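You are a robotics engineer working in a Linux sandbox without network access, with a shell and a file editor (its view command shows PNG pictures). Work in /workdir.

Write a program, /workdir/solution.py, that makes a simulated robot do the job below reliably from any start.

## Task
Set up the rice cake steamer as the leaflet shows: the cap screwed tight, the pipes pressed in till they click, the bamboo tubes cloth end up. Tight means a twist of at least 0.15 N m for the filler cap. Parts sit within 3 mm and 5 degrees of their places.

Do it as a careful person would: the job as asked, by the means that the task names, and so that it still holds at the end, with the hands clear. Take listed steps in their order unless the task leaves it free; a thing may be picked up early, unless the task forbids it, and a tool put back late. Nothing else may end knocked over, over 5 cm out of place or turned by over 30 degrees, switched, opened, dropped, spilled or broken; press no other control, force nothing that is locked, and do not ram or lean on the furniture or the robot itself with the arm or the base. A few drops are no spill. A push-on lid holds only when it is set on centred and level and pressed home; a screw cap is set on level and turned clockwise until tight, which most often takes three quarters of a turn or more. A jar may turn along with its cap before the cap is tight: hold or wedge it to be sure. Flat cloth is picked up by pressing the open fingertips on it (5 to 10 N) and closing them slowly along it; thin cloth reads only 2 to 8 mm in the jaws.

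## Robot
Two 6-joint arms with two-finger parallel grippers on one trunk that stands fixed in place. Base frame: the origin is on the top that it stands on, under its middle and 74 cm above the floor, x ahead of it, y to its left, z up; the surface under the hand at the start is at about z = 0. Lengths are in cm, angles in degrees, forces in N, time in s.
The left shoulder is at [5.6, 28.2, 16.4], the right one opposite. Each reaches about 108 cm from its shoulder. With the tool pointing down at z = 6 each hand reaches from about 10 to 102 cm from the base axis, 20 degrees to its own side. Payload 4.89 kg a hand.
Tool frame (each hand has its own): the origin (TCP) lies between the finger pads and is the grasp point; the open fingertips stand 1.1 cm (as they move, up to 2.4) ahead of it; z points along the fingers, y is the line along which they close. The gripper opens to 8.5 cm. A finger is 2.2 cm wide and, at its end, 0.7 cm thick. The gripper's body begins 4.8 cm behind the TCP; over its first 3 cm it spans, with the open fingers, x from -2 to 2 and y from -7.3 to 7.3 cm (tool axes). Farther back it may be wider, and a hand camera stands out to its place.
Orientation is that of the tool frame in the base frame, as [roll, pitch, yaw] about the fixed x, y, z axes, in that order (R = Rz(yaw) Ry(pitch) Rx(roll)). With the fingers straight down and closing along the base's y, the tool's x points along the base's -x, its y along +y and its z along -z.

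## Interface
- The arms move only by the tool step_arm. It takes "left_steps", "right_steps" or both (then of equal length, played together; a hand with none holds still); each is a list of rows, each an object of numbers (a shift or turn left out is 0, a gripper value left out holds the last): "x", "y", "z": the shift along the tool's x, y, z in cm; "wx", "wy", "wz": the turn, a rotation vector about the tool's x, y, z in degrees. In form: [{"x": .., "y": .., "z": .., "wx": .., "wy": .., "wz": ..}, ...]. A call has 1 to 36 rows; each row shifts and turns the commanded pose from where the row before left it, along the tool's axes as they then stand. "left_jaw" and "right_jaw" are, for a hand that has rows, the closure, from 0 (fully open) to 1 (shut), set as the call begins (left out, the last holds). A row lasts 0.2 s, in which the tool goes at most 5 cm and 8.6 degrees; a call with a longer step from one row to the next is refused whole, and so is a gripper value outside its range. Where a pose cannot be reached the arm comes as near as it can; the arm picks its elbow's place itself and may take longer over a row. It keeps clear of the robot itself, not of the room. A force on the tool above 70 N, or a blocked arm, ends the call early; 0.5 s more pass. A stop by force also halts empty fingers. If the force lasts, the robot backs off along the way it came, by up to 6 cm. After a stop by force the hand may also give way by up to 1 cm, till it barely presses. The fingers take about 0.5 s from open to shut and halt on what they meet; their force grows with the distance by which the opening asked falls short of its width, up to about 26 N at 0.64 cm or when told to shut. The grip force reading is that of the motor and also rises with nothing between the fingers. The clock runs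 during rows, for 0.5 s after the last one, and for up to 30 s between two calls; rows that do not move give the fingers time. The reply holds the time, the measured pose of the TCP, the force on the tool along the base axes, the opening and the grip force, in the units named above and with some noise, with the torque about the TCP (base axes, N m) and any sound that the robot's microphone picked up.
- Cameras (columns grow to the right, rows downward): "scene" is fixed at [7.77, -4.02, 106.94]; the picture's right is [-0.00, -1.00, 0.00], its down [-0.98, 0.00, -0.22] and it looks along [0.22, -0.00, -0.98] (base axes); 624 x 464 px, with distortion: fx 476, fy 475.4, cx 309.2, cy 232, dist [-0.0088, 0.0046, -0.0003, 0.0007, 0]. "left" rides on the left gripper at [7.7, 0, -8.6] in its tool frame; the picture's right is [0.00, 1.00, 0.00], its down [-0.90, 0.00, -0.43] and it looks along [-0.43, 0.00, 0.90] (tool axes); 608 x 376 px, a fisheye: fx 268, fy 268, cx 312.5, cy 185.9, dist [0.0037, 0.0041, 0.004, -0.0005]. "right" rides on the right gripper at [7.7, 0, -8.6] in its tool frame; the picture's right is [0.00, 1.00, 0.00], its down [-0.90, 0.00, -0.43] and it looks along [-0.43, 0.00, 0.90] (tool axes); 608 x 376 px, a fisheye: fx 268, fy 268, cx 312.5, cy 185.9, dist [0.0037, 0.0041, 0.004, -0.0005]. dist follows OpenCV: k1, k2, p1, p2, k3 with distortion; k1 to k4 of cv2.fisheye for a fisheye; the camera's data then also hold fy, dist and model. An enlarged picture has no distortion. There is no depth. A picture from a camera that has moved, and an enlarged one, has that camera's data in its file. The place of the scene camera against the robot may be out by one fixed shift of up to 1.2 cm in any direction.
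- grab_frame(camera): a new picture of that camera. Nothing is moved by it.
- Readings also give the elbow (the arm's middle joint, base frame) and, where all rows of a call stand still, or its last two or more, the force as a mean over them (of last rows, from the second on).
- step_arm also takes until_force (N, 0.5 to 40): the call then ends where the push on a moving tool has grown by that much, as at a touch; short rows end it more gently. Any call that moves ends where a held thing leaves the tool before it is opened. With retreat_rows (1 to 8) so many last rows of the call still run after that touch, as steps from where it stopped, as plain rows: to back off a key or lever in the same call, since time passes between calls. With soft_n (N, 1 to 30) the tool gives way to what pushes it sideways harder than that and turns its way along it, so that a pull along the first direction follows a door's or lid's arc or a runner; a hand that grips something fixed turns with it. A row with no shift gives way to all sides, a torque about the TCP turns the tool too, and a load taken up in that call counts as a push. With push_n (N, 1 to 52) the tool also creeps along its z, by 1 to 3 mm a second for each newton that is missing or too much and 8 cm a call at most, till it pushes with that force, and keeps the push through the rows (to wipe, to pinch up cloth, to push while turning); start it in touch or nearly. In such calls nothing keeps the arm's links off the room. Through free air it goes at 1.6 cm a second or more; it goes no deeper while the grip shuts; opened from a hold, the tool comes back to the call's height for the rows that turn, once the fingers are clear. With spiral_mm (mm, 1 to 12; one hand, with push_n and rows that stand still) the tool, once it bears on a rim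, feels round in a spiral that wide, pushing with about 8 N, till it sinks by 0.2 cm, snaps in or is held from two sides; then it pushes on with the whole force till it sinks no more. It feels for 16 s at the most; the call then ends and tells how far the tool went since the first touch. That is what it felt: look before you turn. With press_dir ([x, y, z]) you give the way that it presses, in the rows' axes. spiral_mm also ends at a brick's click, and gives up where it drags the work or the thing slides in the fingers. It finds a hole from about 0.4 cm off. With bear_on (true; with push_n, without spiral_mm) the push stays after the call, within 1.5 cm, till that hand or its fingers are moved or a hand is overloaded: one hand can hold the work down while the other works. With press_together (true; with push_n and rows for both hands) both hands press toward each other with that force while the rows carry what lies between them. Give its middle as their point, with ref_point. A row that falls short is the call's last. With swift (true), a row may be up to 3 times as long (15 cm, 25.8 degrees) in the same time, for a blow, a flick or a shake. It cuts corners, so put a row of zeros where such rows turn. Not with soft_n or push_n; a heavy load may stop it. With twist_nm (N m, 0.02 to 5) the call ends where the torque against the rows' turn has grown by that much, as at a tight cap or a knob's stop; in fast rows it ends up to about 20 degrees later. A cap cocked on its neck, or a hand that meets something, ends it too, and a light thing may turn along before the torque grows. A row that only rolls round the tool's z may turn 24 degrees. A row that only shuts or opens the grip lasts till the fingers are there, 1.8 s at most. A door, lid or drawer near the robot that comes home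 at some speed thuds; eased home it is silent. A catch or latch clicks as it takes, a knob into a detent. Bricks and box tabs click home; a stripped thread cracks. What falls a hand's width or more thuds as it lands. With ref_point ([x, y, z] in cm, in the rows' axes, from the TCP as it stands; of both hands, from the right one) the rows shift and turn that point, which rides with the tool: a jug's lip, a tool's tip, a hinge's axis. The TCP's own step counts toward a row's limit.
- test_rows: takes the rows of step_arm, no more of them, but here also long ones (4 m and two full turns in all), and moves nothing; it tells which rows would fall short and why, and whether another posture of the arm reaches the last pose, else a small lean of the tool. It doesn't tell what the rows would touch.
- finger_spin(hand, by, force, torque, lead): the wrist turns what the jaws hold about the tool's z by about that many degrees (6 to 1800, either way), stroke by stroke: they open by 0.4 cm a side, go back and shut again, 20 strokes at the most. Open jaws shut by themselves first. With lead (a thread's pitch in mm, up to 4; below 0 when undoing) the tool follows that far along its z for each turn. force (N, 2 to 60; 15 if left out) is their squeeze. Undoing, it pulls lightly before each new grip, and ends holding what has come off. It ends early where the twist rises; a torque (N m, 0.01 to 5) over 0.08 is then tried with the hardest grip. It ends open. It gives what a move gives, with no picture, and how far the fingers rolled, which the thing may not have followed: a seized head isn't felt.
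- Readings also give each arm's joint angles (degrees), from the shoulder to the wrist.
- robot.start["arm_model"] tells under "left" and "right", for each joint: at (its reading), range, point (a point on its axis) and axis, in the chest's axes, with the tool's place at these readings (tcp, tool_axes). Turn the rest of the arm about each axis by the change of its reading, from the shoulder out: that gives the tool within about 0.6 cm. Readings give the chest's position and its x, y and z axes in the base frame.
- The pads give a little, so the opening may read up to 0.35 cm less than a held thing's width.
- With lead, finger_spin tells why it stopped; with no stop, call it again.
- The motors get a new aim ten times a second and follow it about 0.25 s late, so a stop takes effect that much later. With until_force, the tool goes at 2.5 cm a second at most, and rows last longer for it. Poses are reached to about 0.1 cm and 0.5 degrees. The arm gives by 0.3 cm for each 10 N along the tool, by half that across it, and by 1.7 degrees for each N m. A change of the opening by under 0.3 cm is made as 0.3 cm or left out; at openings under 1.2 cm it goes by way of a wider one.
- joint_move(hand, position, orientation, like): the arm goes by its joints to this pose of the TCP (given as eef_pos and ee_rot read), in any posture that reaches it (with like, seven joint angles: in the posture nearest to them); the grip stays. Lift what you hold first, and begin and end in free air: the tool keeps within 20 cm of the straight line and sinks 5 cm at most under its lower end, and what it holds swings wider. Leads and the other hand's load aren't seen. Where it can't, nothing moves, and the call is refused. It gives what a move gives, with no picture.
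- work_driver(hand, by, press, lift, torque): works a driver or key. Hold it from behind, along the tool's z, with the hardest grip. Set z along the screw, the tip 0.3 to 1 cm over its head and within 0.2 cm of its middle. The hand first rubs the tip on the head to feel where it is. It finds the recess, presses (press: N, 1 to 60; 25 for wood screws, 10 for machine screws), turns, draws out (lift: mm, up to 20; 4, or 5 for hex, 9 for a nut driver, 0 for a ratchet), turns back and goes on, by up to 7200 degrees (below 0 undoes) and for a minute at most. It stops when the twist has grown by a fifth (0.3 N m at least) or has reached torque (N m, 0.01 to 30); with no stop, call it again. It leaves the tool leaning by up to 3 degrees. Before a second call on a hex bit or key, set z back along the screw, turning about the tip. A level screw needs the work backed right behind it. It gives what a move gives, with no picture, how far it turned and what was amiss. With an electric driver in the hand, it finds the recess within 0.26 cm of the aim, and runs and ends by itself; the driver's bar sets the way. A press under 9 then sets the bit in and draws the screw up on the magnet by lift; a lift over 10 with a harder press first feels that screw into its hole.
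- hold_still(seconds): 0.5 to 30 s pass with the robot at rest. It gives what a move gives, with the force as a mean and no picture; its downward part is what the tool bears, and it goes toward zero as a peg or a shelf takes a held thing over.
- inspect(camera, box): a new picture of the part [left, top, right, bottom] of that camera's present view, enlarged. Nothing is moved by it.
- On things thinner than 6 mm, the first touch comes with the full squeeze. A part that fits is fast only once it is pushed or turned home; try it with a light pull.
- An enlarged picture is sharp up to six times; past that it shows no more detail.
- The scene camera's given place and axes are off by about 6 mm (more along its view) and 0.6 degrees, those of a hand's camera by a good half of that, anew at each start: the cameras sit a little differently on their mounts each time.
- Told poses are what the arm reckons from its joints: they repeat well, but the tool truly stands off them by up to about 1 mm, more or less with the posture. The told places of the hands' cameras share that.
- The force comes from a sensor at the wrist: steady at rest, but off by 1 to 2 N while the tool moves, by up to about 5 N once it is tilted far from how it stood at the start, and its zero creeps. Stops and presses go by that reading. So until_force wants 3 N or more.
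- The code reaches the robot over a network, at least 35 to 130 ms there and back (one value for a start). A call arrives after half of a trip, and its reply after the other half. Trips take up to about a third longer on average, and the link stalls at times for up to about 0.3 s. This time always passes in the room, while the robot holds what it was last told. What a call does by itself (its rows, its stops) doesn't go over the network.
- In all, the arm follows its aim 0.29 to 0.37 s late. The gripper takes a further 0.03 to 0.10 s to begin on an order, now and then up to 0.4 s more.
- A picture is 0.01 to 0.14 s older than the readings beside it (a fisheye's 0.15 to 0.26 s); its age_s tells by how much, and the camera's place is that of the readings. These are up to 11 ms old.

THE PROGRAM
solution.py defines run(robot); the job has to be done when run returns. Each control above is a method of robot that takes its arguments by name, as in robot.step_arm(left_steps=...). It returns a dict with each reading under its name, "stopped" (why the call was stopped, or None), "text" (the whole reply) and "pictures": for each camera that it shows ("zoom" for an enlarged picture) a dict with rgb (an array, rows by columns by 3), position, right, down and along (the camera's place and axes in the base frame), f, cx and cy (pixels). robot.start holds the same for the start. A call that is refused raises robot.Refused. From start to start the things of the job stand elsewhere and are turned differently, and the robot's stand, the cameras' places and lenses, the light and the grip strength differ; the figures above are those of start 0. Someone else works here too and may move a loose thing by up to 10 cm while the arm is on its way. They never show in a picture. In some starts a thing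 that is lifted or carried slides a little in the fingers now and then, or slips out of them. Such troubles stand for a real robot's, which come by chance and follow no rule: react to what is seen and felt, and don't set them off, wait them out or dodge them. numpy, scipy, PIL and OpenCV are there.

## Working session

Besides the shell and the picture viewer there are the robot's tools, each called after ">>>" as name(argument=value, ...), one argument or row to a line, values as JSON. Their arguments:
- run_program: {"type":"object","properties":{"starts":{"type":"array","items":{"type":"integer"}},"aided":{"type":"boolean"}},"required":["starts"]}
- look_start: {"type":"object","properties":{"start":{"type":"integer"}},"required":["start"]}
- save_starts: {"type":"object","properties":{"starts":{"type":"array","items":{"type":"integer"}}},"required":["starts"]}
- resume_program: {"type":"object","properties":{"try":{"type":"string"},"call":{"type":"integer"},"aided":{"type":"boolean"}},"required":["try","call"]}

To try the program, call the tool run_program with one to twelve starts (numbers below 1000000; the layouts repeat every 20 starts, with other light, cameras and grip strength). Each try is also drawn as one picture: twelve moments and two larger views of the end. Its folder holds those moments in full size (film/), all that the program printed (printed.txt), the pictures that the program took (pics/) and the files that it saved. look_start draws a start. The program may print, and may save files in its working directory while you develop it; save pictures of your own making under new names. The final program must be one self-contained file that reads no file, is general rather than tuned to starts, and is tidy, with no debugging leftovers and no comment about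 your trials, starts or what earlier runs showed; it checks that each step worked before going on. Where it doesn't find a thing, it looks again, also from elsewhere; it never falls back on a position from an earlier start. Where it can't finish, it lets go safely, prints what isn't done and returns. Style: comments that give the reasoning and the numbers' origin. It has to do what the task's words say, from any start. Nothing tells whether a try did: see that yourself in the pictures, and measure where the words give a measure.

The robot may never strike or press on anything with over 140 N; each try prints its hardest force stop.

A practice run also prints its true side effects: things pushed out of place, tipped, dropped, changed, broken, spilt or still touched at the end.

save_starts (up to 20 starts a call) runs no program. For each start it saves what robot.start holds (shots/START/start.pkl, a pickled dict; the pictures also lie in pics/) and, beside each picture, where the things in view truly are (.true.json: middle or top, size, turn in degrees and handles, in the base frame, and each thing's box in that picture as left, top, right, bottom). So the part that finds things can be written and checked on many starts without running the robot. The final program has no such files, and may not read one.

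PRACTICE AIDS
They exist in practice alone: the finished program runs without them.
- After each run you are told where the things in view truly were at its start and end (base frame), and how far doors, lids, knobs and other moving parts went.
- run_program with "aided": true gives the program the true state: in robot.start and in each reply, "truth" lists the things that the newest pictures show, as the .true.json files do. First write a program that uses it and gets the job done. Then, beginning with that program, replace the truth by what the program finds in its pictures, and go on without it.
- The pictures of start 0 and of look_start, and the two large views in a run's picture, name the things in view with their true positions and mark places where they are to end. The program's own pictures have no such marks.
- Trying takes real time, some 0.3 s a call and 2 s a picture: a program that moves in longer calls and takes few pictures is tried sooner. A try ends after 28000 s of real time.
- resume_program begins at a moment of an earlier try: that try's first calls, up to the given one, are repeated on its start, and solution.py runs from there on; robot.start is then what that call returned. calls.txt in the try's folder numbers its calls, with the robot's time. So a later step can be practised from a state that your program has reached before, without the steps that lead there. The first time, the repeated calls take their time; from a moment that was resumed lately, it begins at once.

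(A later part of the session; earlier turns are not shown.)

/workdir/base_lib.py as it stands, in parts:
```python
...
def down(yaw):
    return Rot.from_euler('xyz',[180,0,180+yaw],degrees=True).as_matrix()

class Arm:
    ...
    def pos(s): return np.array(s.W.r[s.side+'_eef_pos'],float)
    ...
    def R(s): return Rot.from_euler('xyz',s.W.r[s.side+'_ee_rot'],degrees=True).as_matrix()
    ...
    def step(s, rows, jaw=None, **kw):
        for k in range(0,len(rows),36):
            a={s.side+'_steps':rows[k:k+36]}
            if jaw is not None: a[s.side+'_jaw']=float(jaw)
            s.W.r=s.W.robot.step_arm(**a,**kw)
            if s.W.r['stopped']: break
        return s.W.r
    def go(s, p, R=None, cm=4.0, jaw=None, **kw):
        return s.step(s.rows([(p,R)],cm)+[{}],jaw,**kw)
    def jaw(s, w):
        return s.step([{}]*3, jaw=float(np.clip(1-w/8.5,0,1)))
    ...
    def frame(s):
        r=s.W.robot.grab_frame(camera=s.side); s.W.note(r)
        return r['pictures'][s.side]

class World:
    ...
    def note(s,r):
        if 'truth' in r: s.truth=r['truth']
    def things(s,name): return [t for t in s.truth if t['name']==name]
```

>>> run_program(
  starts=[0],
  aided=true,
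)

```text
start 0: the program ran to its end; ended at 274 s after 136 calls; force stops 0; side effects: none; picture: runs/007_start0/film.png
truly, at the start (base frame, cm): tin boiler middle [28.2, -9.5, 5.5], turned -90.0 degrees; bamboo tube middle [34.0, -29.0, 6.4], turned -90.0 degrees; bamboo tube middle [34.0, -37.5, 6.4], turned -90.0 degrees; bamboo tube middle [34.0, -46.0, 6.4], turned -90.0 degrees; filler sieve middle [27.0, 20.8, 2.1], turned -100.0 degrees; steam pipe middle [40.1, 32.2, 3.1], turned -100.0 degrees; steam pipe middle [38.7, 23.8, 3.1], turned -100.0 degrees; steam pipe middle [37.2, 15.4, 3.1], turned -100.0 degrees; filler cap middle [28.7, 30.6, 2.1], turned -100.0 degrees; steamer leaflet middle [60.6, -8.4, 13.3], turned -90.0 degrees; beige parts tray middle [34.7, 24.5, 0.8], turned -100.0 degrees; yellow t-shirt middle [46.0, 53.3, 2.6], its own corners (two of the hem, then the upper outer ends) [[42.5, 55.0, 0.2], [41.1, 53.1, 0.2], [45.9, 44.7, 0.1], [37.3, 63.0, 0.1]], the middle of its top edge [47.0, 58.7, 0.2], 24% lying open; beige peg tray middle [34.0, -37.5, 1.1], turned -90.0 degrees
truly, at the end (base frame, cm): tin boiler middle [28.1, -9.4, 5.5], turned -106.0 degrees; bamboo tube middle [33.8, -11.1, 16.1], turned -90.0 degrees; bamboo tube middle [23.7, -13.6, 16.1], turned -90.0 degrees; bamboo tube middle [26.7, -3.6, 16.1], turned -90.0 degrees; steam pipe middle [33.9, -11.1, 11.2], turned -100.0 degrees; steam pipe middle [23.8, -13.6, 11.2], turned -100.0 degrees; steam pipe middle [26.7, -3.6, 11.2], turned -100.0 degrees; filler cap middle [28.1, -9.4, 11.6], turned 67.0 degrees; beige parts tray middle [34.7, 24.5, 0.8], turned -100.0 degrees; beige peg tray middle [34.0, -37.5, 1.1], turned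 -90.0 degrees; steamer leaflet middle [60.6, -8.4, 13.3], turned -90.0 degrees; yellow t-shirt middle [46.0, 53.3, 2.6], its own corners (two of the hem, then the upper outer ends) [[42.5, 55.0, 0.2], [41.1, 53.1, 0.2], [45.9, 44.7, 0.1], [37.3, 63.0, 0.1]], the middle of its top edge [47.0, 58.7, 0.2], 24% lying open
33.9, -11.1, 16.1], -90.0, 1, [10.1, 22.2]), ('bamboo tube', [34.0, -37.5, 6.4], -90.0, 0, [0.4, 12.4]), ('bamboo tube', [34.0, -46.0, 6.4], -90.0, 0, [0.4, 12.4])]
at 236.3 [34.04, -37.53, 11.05] [-179.9, 0.0, -179.9] F [-0.3, -0.5, 0.3] M [0.08, -0.04, 0.04] w 5.53 0.1   [] []
grip 237.9 [34.04, -37.53, 11.08] [-179.9, 0.1, -179.9] F [0.2, -0.6, 0.7] M [0.08, -0.02, 0.02] w 3.25 26.0   [] ['left_mean force', 'right_mean force']
lift 240.6 [34.02, -37.52, 27.95] [-179.9, 0.0, -179.9] F [-0.6, -0.2, -0.5] M [0.06, -0.08, -0.02] w 3.25 25.8   [] []
over 245.1 [23.78, -13.65, 25.17] [179.8, 0.0, -179.8] F [-0.1, 0.3, 0.5] M [-0.03, -0.01, 0.0] w 3.25 25.6   [] []
in 248.4 [23.8, -13.64, 20.79] [179.8, 0.0, -179.8] F [0.3, -0.3, 2.1] M [0.07, -0.07, 0.02] w 3.25 25.9 STOP stopped in row 13 (right hand): the force on the tool changed by as much as was asked; the commanded pose now lies on the row's line, as far along as the tool got ["stopped in row 13 (right hand): the force on the tool changed by as much as was asked; the commanded pose now lies on the row's line, as far along as the tool got"] ['stopped in row 13 (right hand)']
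   T [('bamboo tube', [33.8, -11.1, 16.1], -90.0, 0, [10.1, 22.1]), ('bamboo tube', [23.7, -13.6, 16.1], -90.0, 0, [10.1, 22.1]), ('bamboo tube', [34.0, -46.0, 6.4], -90.0, 0, [0.4, 12.4])]
at 256.7 [34.04, -46.06, 11.02] [-179.9, 0.1, 179.9] F [-0.4, 0.1, 1.0] M [0.0, -0.05, 0.01] w 5.53 0.2   [] []
grip 258.4 [34.05, -46.06, 11.04] [-179.9, 0.1, 179.9] F [-0.4, -0.6, 1.5] M [0.08, -0.02, 0.03] w 3.25 26.7   [] ['left_mean force', 'right_mean force']
lift 261.1 [33.98, -45.93, 27.95] [-179.9, 0.1, 179.9] F [-0.3, -0.1, 0.3] M [0.02, -0.06, -0.02] w 3.25 26.3   [] []
over 266.4 [26.69, -3.6, 25.19] [-179.9, -0.2, 179.9] F [-0.6, -0.9, -0.5] M [0.14, -0.08, 0.01] w 3.25 25.8   [] []
in 268.1 [26.72, -3.61, 23.99] [-179.9, 0.0, 179.9] F [0.0, 0.1, 0.1] M [-0.01, -0.01, -0.01] w 3.25 25.9 STOP stopped in row 5 (right hand): the force on the tool changed by as much as was asked; the commanded pose now lies on the row's line, as far along as the tool got ["stopped in row 5 (right hand): the force on the tool changed by as much as was asked; the commanded pose now lies on the row's line, as far along as the tool got"] ['stopped in row 5 (right hand)']
   T [('bamboo tube', [33.8, -11.1, 16.1], -90.0, 0, [10.1, 22.1]), ('bamboo tube', [23.7, -13.6, 16.1], -90.0, 0, [10.1, 22.1]), ('bamboo tube', [26.6, -3.5, 19.4], -90.0, 1, [13.3, 25.4])]
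```

```bash
cd /workdir; d=$(ls -d runs/* | tail -1); echo $d; cat $d/printed.txt
```

```text
runs/007_start0
zero 7.7 [27.09, 20.85, 12.03] [179.9, 0.0, -180.0] F [0.6, 0.4, 0.3] M [-0.04, 0.09, 0.01] w 8.51 0.0   [] ['left_mean force', 'right_mean force']
zero 8.6 [27.09, 20.85, 12.03] [179.9, 0.0, -180.0] F [0.5, 0.5, 0.5] M [-0.06, 0.08, 0.01] w 8.51 0.0   [] ['left_mean force', 'right_mean force']
zero 9.5 [27.09, 20.85, 12.03] [179.9, 0.0, -180.0] F [0.7, 0.3, 0.5] M [-0.03, 0.1, 0.01] w 8.51 0.0   [] ['left_mean force', 'right_mean force']
again 10.6 [26.97, 20.84, 12.0] [179.9, 0.0, -180.0] F [0.6, 0.1, 0.3] M [0.02, 0.07, 0.01] w 8.51 0.0   [] []
again 11.7 [26.97, 20.74, 12.0] [179.9, 0.0, -180.0] F [0.3, 0.2, -0.1] M [-0.01, 0.05, 0.0] w 8.51 0.0   [] []
again 12.8 [27.03, 20.81, 11.97] [-179.6, 0.0, -180.0] F [0.2, 0.3, 0.1] M [-0.05, 0.03, 0.0] w 8.51 0.1   [] []
again 13.9 [27.03, 20.8, 11.97] [179.9, 0.0, 180.0] F [0.1, 0.1, 0.1] M [-0.03, 0.01, 0.0] w 8.51 0.1   [] []
x.05 14.8 [26.92, 20.81, 11.97] [179.9, 0.0, 180.0] F [0.1, 0.3, 0.1] M [-0.04, 0.02, 0.0] w 8.51 0.1   [] []
x.05 15.8 [26.92, 20.81, 11.97] [179.9, 0.0, 180.0] F [0.0, 0.3, 0.2] M [-0.05, 0.01, 0.0] w 8.51 0.1   [] []
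x.05 16.7 [26.83, 20.81, 11.93] [179.9, 0.0, 180.0] F [-0.1, 0.1, -0.1] M [-0.02, 0.0, 0.0] w 8.51 0.2   [] []
x.05 17.6 [26.83, 20.81, 11.94] [179.9, 0.0, 180.0] F [0.3, 0.2, -0.1] M [-0.03, 0.05, 0.0] w 8.51 0.0   [] []
at 21.0 [26.99, 20.75, 5.15] [179.9, 0.0, 180.0] F [0.1, 0.0, 0.6] M [-0.02, 0.01, -0.02] w 5.53 0.0   [] []
grip 22.7 [26.99, 20.75, 5.15] [179.9, 0.0, 180.0] F [0.2, 0.3, 1.0] M [-0.07, 0.02, -0.01] w 1.2 25.8   [] ['left_mean force', 'right_mean force']
lift 24.8 [26.98, 20.87, 17.02] [-179.7, 0.1, -180.0] F [0.0, 0.7, -0.4] M [-0.09, -0.01, -0.01] w 1.2 25.4   [] []
over 28.5 [28.21, -9.5, 16.14] [-179.8, -0.4, -180.0] F [0.2, 0.1, 0.1] M [-0.02, 0.02, 0.01] w 1.2 26.1   [] []
in 29.9 [28.21, -9.46, 15.35] [-179.9, -0.4, -179.9] F [-0.2, 1.2, 1.2] M [0.02, -0.08, 0.01] w 1.16 25.7 STOP stopped in row 4 (left hand): the force on the tool changed by as much as was asked; the commanded pose now lies on the row's line, as far along as the tool got ["stopped in row 4 (left hand): the force on the tool changed by as much as was asked; the commanded pose now lies on the row's line, as far along as the tool got"] ['stopped in row 4 (left hand)']
   T [('tin boiler', [28.2, -9.5, 5.5], -90.0, 0, [0.0, 10.9]), ('filler sieve', [28.2, -9.5, 12.3], -100.0, 1, [10.6, 14.0])]
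   T [('tin boiler', [28.2, -9.5, 5.5], -90.0, 0, [0.0, 10.9]), ('filler sieve', [28.2, -9.4, 10.6], -100.0, 0, [8.9, 12.3])]
at 38.3 [28.71, 30.75, 3.33] [179.9, 0.0, 180.0] F [0.2, 0.5, 0.3] M [-0.09, 0.0, 0.01] w 5.57 0.0   [] []
grip 39.8 [28.71, 30.75, 3.33] [179.9, 0.1, 180.0] F [0.0, 0.4, 0.4] M [-0.07, -0.03, 0.0] w 4.05 25.4   [] ['left_mean force', 'right_mean force']
lift 42.3 [28.71, 30.53, 18.95] [179.9, 0.0, 180.0] F [-0.3, 0.2, -0.3] M [-0.03, -0.05, 0.01] w 4.05 25.8   [] []
over 46.5 [28.19, -9.41, 16.02] [180.0, -0.3, -180.0] F [-0.1, 0.4, 0.2] M [-0.06, -0.03, 0.03] w 4.05 25.7   [] []
in 48.8 [28.21, -9.42, 13.55] [179.9, -0.3, -180.0] F [-0.1, 0.6, 1.6] M [-0.01, -0.06, -0.01] w 4.05 25.9 STOP stopped in row 8 (left hand): the force on the tool changed by as much as was asked; the commanded pose now lies on the row's line, as far along as the tool got ["stopped in row 8 (left hand): the force on the tool changed by as much as was asked; the commanded pose now lies on the row's line, as far along as the tool got"] ['stopped in row 8 (left hand)']
   T [('tin boiler', [28.2, -9.5, 5.5], -90.0, 0, [0.0, 10.9]), ('filler cap', [28.2, -9.5, 12.3], -100.0, 0, [10.6, 14.0])]
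[220.0, -120.0]
turn 50.8 [28.2, -9.45, 13.52] [179.9, -0.2, 144.2] F [-1.3, 0.9, 8.6] M [0.28, -0.03, 0.02] w 4.05 26.0   [] []
   T [('tin boiler', [28.2, -9.5, 5.5], -90.0, 0, [0.0, 10.9]), ('filler cap', [28.2, -9.5, 12.3], -136.0, 0, [10.6, 14.0])]
turn 52.8 [28.16, -9.47, 13.48] [180.0, -0.1, 107.9] F [-1.1, 1.9, 7.9] M [-0.01, 0.0, 0.03] w 4.05 26.3   [] []
   T [('tin boiler', [28.2, -9.5, 5.5], -90.0, 0, [0.0, 10.9]), ('filler cap', [28.2, -9.5, 12.2], -172.0, 0, [10.5, 13.9])]
turn 54.7 [28.14, -9.47, 13.45] [-179.8, -0.1, 72.0] F [-4.3, 2.1, 8.3] M [-0.02, 0.0, 0.05] w 4.05 25.6   [] []
   T [('tin boiler', [28.2, -9.5, 5.5], -90.0, 0, [0.0, 10.9]), ('filler cap', [28.2, -9.5, 12.2], 152.0, 0, [10.5, 13.9])]
turn 56.7 [28.13, -9.48, 13.42] [-179.8, 0.0, 36.1] F [-3.9, 2.1, 8.6] M [-0.01, 0.01, 0.06] w 4.05 25.2   [] []
   T [('tin boiler', [28.2, -9.5, 5.5], -90.0, 0, [0.0, 10.9]), ('filler cap', [28.2, -9.5, 12.2], 116.0, 0, [10.5, 13.9])]
turn 58.6 [28.12, -9.46, 13.39] [-179.9, 0.2, -0.1] F [-4.0, 1.0, 7.9] M [0.26, -0.1, 0.03] w 4.05 25.7   [] []
   T [('tin boiler', [28.2, -9.5, 5.5], -90.0, 0, [0.0, 10.9]), ('filler cap', [28.2, -9.5, 12.2], 80.0, 0, [10.4, 13.9])]
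turn 60.6 [28.12, -9.4, 13.36] [-179.9, 0.2, -36.1] F [-3.6, 0.2, 5.3] M [0.25, -0.03, 0.05] w 4.05 25.8   [] []
   T [('tin boiler', [28.2, -9.5, 5.5], -90.0, 0, [0.0, 10.9]), ('filler cap', [28.2, -9.5, 12.1], 44.0, 0, [10.4, 13.8])]
spin 122.1 [28.14, -9.41, 12.79] [-179.6, -0.5, 48.7] F [-0.1, -0.1, -0.1] M [0.01, -0.01, 0.01] w 6.0 0.1 STOP the twist at the wrist rose to the torque asked for ['fingers rolled: 654.0', 'strokes: 6', 'stopped: the twist at the wrist rose to the torque asked for'] ['left_mean force', 'right_mean force', 'fingers rolled', 'strokes']
   T [('tin boiler', [28.1, -9.5, 5.5], -106.0, 0, [0.0, 10.9]), ('filler cap', [28.1, -9.5, 11.6], 71.0, 0, [9.9, 13.3])]
spin 135.2 [28.11, -9.36, 12.84] [-179.5, -0.5, 45.1] F [0.2, 0.2, 0.0] M [-0.04, 0.04, -0.03] w 6.12 0.0 STOP the twist at the wrist rose to the torque asked for ['fingers rolled: 0.0', 'strokes: 2', 'stopped: the twist at the wrist rose to the torque asked for'] ['left_mean force', 'right_mean force', 'fingers rolled', 'strokes']
   T [('tin boiler', [28.1, -9.4, 5.5], -106.0, 0, [0.0, 10.9]), ('filler cap', [28.1, -9.4, 11.6], 67.0, 0, [9.9, 13.3])]
   T [('tin boiler', [28.1, -9.4, 5.5], -106.0, 0, [0.0, 10.9]), ('filler sieve', [28.1, -9.4, 10.6], -116.0, 0, [8.9, 12.3]), ('filler cap', [28.1, -9.4, 11.6], 67.0, 0, [9.9, 13.3])]
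at 147.9 [40.12, 32.19, 4.65] [179.9, 0.1, -179.9] F [0.3, 0.3, 0.4] M [-0.02, 0.04, 0.01] w 5.47 0.1   [] []
grip 149.6 [40.12, 32.19, 4.65] [179.9, 0.1, -179.9] F [0.4, 0.3, 0.5] M [-0.05, 0.06, 0.01] w 1.67 26.0   [] ['left_mean force', 'right_mean force']
lift 152.1 [40.13, 32.18, 20.0] [179.9, 0.1, -179.9] F [0.1, 0.3, -0.8] M [-0.03, -0.02, -0.02] w 1.67 25.9   [] []
over 157.7 [33.89, -11.03, 14.51] [180.0, 0.4, -180.0] F [0.6, 0.2, 0.2] M [-0.04, 0.07, 0.02] w 1.67 25.7   [] []
in 159.8 [33.88, -11.08, 12.89] [-180.0, 0.3, 180.0] F [0.6, 0.2, 1.0] M [-0.05, 0.08, 0.0] w 1.67 25.9 STOP stopped in row 8 (left hand): the force on the tool changed by as much as was asked; the commanded pose now lies on the row's line, as far along as the tool got ["stopped in row 8 (left hand): the force on the tool changed by as much as was asked; the commanded pose now lies on the row's line, as far along as the tool got"] ['stopped in row 8 (left hand)']
   T [('steam pipe', [33.9, -11.1, 11.3], -100.0, 0, [8.7, 13.8]), ('steam pipe', [38.7, 23.8, 3.1], -100.0, 0, [0.5, 5.6]), ('steam pipe', [37.2, 15.4, 3.1], -100.0, 0, [0.5, 5.6])]
push 161.7 [33.9, -11.08, 12.56] [-180.0, 0.4, -180.0] F [-3.9, 6.0, 29.0] M [0.16, 0.21, 0.0] w 1.67 26.0   ['heard: snap'] ['left_mean force', 'right_mean force', 'heard']
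   T [('steam pipe', [33.9, -11.1, 11.2], -100.0, 0, [8.6, 13.7]), ('steam pipe', [38.7, 23.8, 3.1], -100.0, 0, [0.5, 5.6]), ('steam pipe', [37.2, 15.4, 3.1], -100.0, 0, [0.5, 5.6])]
at 170.9 [38.75, 23.78, 4.59] [179.9, 0.1, -179.9] F [0.0, 0.1, 0.7] M [-0.02, -0.02, 0.01] w 5.57 0.0   [] []
grip 172.6 [38.74, 23.78, 4.59] [179.9, 0.1, -179.9] F [-0.1, 0.3, 0.7] M [-0.04, -0.03, 0.01] w 1.67 25.6   [] ['left_mean force', 'right_mean force']
lift 175.1 [38.69, 23.86, 20.07] [180.0, 0.1, -179.9] F [0.1, 0.0, -0.6] M [-0.04, 0.02, -0.01] w 1.67 25.7   [] []
over 180.6 [23.79, -13.57, 14.46] [-179.9, 0.2, -179.9] F [0.0, -0.4, 0.0] M [0.04, 0.01, 0.03] w 1.67 25.5   [] []
in 182.8 [23.83, -13.54, 12.83] [180.0, 0.2, -179.9] F [0.2, 0.5, 1.5] M [-0.07, 0.0, 0.01] w 1.67 25.6 STOP stopped in row 8 (left hand): the force on the tool changed by as much as was asked; the commanded pose now lies on the row's line, as far along as the tool got ["stopped in row 8 (left hand): the force on the tool changed by as much as was asked; the commanded pose now lies on the row's line, as far along as the tool got"] ['stopped in row 8 (left hand)']
   T [('steam pipe', [33.9, -11.1, 11.2], -100.0, 0, [8.6, 13.7]), ('steam pipe', [23.7, -13.6, 11.3], -100.0, 0, [8.7, 13.8]), ('steam pipe', [37.2, 15.4, 3.1], -100.0, 0, [0.5, 5.6])]
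push 184.8 [23.83, -13.51, 12.55] [-180.0, 0.4, -179.9] F [-0.6, 7.2, 28.5] M [0.21, 0.09, 0.01] w 1.67 26.0   ['heard: snap'] ['left_mean force', 'right_mean force', 'heard']
   T [('steam pipe', [33.8, -11.1, 11.2], -100.0, 0, [8.6, 13.7]), ('steam pipe', [23.8, -13.6, 11.2], -100.0, 0, [8.6, 13.7]), ('steam pipe', [37.2, 15.4, 3.1], -100.0, 0, [0.5, 5.6])]
at 193.7 [37.17, 15.43, 4.58] [-179.9, 0.1, -179.9] F [0.0, 0.6, 0.6] M [-0.1, -0.02, 0.0] w 5.57 0.0   [] []
grip 195.4 [37.17, 15.44, 4.58] [-179.9, 0.1, -179.9] F [0.0, 0.6, 1.1] M [-0.09, -0.03, 0.0] w 1.67 25.9   [] ['left_mean force', 'right_mean force']
lift 197.9 [37.23, 15.32, 20.06] [-179.9, 0.1, -179.9] F [-0.1, 0.5, -0.4] M [-0.08, -0.04, 0.01] w 1.67 25.8   [] []
over 202.5 [26.67, -3.61, 14.48] [-179.9, 0.3, -179.9] F [0.2, 0.2, -0.6] M [-0.05, 0.01, -0.01] w 1.67 26.0   [] []
in 204.2 [26.6, -3.58, 13.59] [180.0, 0.3, -179.9] F [0.2, 1.7, 0.1] M [-0.06, -0.05, 0.02] w 1.67 26.2 STOP stopped in row 5 (left hand): the force on the tool changed by as much as was asked; the commanded pose now lies on the row's line, as far along as the tool got ["stopped in row 5 (left hand): the force on the tool changed by as much as was asked; the commanded pose now lies on the row's line, as far along as the tool got"] ['stopped in row 5 (left hand)']
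   T [('steam pipe', [33.9, -11.1, 11.2], -100.0, 0, [8.6, 13.7]), ('steam pipe', [23.8, -13.6, 11.2], -100.0, 0, [8.6, 13.7]), ('steam pipe', [26.7, -3.6, 12.1], -100.0, 0, [9.5, 14.6])]
push 206.1 [26.66, -3.57, 12.54] [179.9, 0.4, -179.9] F [-3.5, 9.3, 24.2] M [0.11, 0.01, -0.02] w 1.67 25.8   ['heard: snap'] ['left_mean force', 'right_mean force', 'heard']
   T [('steam pipe', [33.9, -11.1, 11.2], -100.0, 0, [8.6, 13.7]), ('steam pipe', [23.8, -13.6, 11.2], -100.0, 0, [8.6, 13.7]), ('steam pipe', [26.7, -3.6, 11.2], -100.0, 0, [8.6, 13.7])]
at 216.8 [33.93, -28.96, 10.99] [180.0, 0.1, -179.9] F [-0.5, -0.5, 0.3] M [0.09, -0.07, 0.02] w 5.53 0.0   [] []
grip 218.3 [33.98, -28.95, 11.0] [180.0, 0.1, -179.9] F [-0.2, 0.0, 0.4] M [0.07, -0.04, 0.0] w 3.25 25.4   [] ['left_mean force', 'right_mean force']
lift 221.0 [34.04, -29.05, 28.04] [180.0, -0.2, -179.9] F [-0.8, -0.9, -0.3] M [0.13, -0.11, -0.02] w 3.25 25.2   [] []
over 225.1 [33.87, -11.02, 25.25] [-179.8, -0.3, -180.0] F [-0.4, 0.4, 0.1] M [-0.05, -0.05, 0.0] w 3.25 25.7   [] []
in 228.4 [33.93, -11.09, 20.73] [-179.8, -0.3, -180.0] F [0.1, -0.1, 1.5] M [-0.03, -0.04, 0.01] w 3.25 25.8 STOP stopped in row 14 (right hand): the force on the tool changed by as much as was asked; the commanded pose now lies on the row's line, as far along as the tool got ["stopped in row 14 (right hand): the force on the tool changed by as much as was asked; the commanded pose now lies on the row's line, as far along as the tool got"] ['stopped in row 14 (right hand)']
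   T [('bamboo tube', [33.9, -11.1, 16.1], -90.0, 1, [10.1, 22.2]), ('bamboo tube', [34.0, -37.5, 6.4], -90.0, 0, [0.4, 12.4]), ('bamboo tube', [34.0, -46.0, 6.4], -90.0, 0, [0.4, 12.4])]
at 236.3 [34.04, -37.53, 11.05] [-179.9, 0.0, -179.9] F [-0.3, -0.5, 0.3] M [0.08, -0.04, 0.04] w 5.53 0.1   [] []
grip 237.9 [34.04, -37.53, 11.08] [-179.9, 0.1, -179.9] F [0.2, -0.6, 0.7] M [0.08, -0.02, 0.02] w 3.25 26.0   [] ['left_mean force', 'right_mean force']
lift 240.6 [34.02, -37.52, 27.95] [-179.9, 0.0, -179.9] F [-0.6, -0.2, -0.5] M [0.06, -0.08, -0.02] w 3.25 25.8   [] []
over 245.1 [23.78, -13.65, 25.17] [179.8, 0.0, -179.8] F [-0.1, 0.3, 0.5] M [-0.03, -0.01, 0.0] w 3.25 25.6   [] []
in 248.4 [23.8, -13.64, 20.79] [179.8, 0.0, -179.8] F [0.3, -0.3, 2.1] M [0.07, -0.07, 0.02] w 3.25 25.9 STOP stopped in row 13 (right hand): the force on the tool changed by as much as was asked; the commanded pose now lies on the row's line, as far along as the tool got ["stopped in row 13 (right hand): the force on the tool changed by as much as was asked; the commanded pose now lies on the row's line, as far along as the tool got"] ['stopped in row 13 (right hand)']
   T [('bamboo tube', [33.8, -11.1, 16.1], -90.0, 0, [10.1, 22.1]), ('bamboo tube', [23.7, -13.6, 16.1], -90.0, 0, [10.1, 22.1]), ('bamboo tube', [34.0, -46.0, 6.4], -90.0, 0, [0.4, 12.4])]
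at 256.7 [34.04, -46.06, 11.02] [-179.9, 0.1, 179.9] F [-0.4, 0.1, 1.0] M [0.0, -0.05, 0.01] w 5.53 0.2   [] []
grip 258.4 [34.05, -46.06, 11.04] [-179.9, 0.1, 179.9] F [-0.4, -0.6, 1.5] M [0.08, -0.02, 0.03] w 3.25 26.7   [] ['left_mean force', 'right_mean force']
lift 261.1 [33.98, -45.93, 27.95] [-179.9, 0.1, 179.9] F [-0.3, -0.1, 0.3] M [0.02, -0.06, -0.02] w 3.25 26.3   [] []
over 266.4 [26.69, -3.6, 25.19] [-179.9, -0.2, 179.9] F [-0.6, -0.9, -0.5] M [0.14, -0.08, 0.01] w 3.25 25.8   [] []
in 268.1 [26.72, -3.61, 23.99] [-179.9, 0.0, 179.9] F [0.0, 0.1, 0.1] M [-0.01, -0.01, -0.01] w 3.25 25.9 STOP stopped in row 5 (right hand): the force on the tool changed by as much as was asked; the commanded pose now lies on the row's line, as far along as the tool got ["stopped in row 5 (right hand): the force on the tool changed by as much as was asked; the commanded pose now lies on the row's line, as far along as the tool got"] ['stopped in row 5 (right hand)']
   T [('bamboo tube', [33.8, -11.1, 16.1], -90.0, 0, [10.1, 22.1]), ('bamboo tube', [23.7, -13.6, 16.1], -90.0, 0, [10.1, 22.1]), ('bamboo tube', [26.6, -3.5, 19.4], -90.0, 1, [13.3, 25.4])]
```

```bash
cd /workdir; cat > ex4.py <<'EOF'
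NAMES=('tin boiler','filler sieve','filler cap','steam pipe','bamboo tube','beige parts tray','beige peg tray')
def run(robot):
    W=World(robot); L,R=W.L,W.R; D=down(0)
    last={}
    def watch(A,tag,pic=True):
        r=W.r; extra=[l[:150] for l in r['text'].split('\n') if not l.startswith(('left_','right_','chest','t:','left joints','right joints'))]
        if extra and 'as much as' not in extra[0]: print('  !!',tag,r['t'],extra,A.pos,A.width)
        if pic: A.frame()
        else: W.note(r)
        for t in W.truth:
            if t['name'] not in NAMES: continue
            c=np.array(t['centre']); held=np.linalg.norm(c[:2]-A.pos[:2])<2 and A.width<4.3 and W.r[A.side+'_grasp_force']>8 and t['name']!='tin boiler' and abs(c[2]-A.pos[2])<6
            if held: print('  held',tag,r['t'],t['name'],np.round(c-A.pos,2),t['tilt'],t['yaw'],A.width,W.r[A.side+'_grasp_force']); continue
            k=last.setdefault(t['name'],[])
            if not any(np.linalg.norm(c-q)<0.3 for q in k):
                k.append(c)
                if r['t']>0: print('  new',tag,r['t'],t['name'],c,t['tilt'],t['yaw'])
    for t in W.truth: last.setdefault(t['name'],[]).append(np.array(t['centre']))
    R.go(R.pos+[0,0,5]); R.go([36,-35,36],D); L.go([34,22,36],D); watch(L,'survey')
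    def near(name,X): return min(W.things(name),key=lambda t:np.linalg.norm(np.array(t['centre'][:2])-X[:2]))
    def do(A,name,X,z,up,k,zin,push):
        print(name)
        A.go([X[0],X[1],up],D,jaw=0.35); watch(A,'above'); X=np.array(near(name,X)['centre'])
        A.go([X[0],X[1],z+6],D); watch(A,'close'); X=np.array(near(name,X)['centre'])
        A.go([X[0],X[1],z+6],D); A.go([X[0],X[1],z],D,cm=2); A.jaw(0); watch(A,'grip'); A.go([X[0],X[1],up],D,cm=2); watch(A,'lift')
        for i in range(2):
            b=W.things('tin boiler') or [bb[0]]; bb[0]=b=b[0]; s=np.array(b['centre'][:2]); a=np.radians(b['yaw']+90+k*120) if k is not None else 0
            if k is not None: s=s+6*np.array([np.cos(a),np.sin(a)])
            A.go([s[0],s[1],up],D); watch(A,'carry')
        A.go([s[0],s[1],zin],D,cm=2); watch(A,'over')
        A.step([{'z':0.4}]*14,until_force=5); watch(A,'in',False); A.step([{}]*5,push_n=push); watch(A,'push')
        if name=='filler cap': A.step([{'wz':20}]*9,push_n=8); watch(A,'turn')
        A.jaw(5.5); A.go([s[0],s[1],up]); A.go([s[0],s[1],up],D); watch(A,'left it')
    bb=[W.things('tin boiler')[0]]
    S=np.array(W.things('filler sieve')[0]['centre']); C=np.array(W.things('filler cap')[0]['centre'])
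    P=[np.array(t['centre']) for t in W.things('steam pipe')]
    do(L,'filler sieve',S,5.1,18,None,16.2,4)
    do(L,'filler cap',C,3.3,19,None,16,6)
    for k,X in enumerate(P): do(L,'steam pipe',X,4.6,20,k,14.5,25)
    L.go([36,25,30],D); watch(R,'survey')
    T=[np.array(t['centre']) for t in W.things('bamboo tube')]
    for k,X in enumerate(T): do(R,'bamboo tube',X,11,28,k,25.2,4)
EOF
cat base_lib.py ex4.py > solution.py
```

```text
(no output)
```

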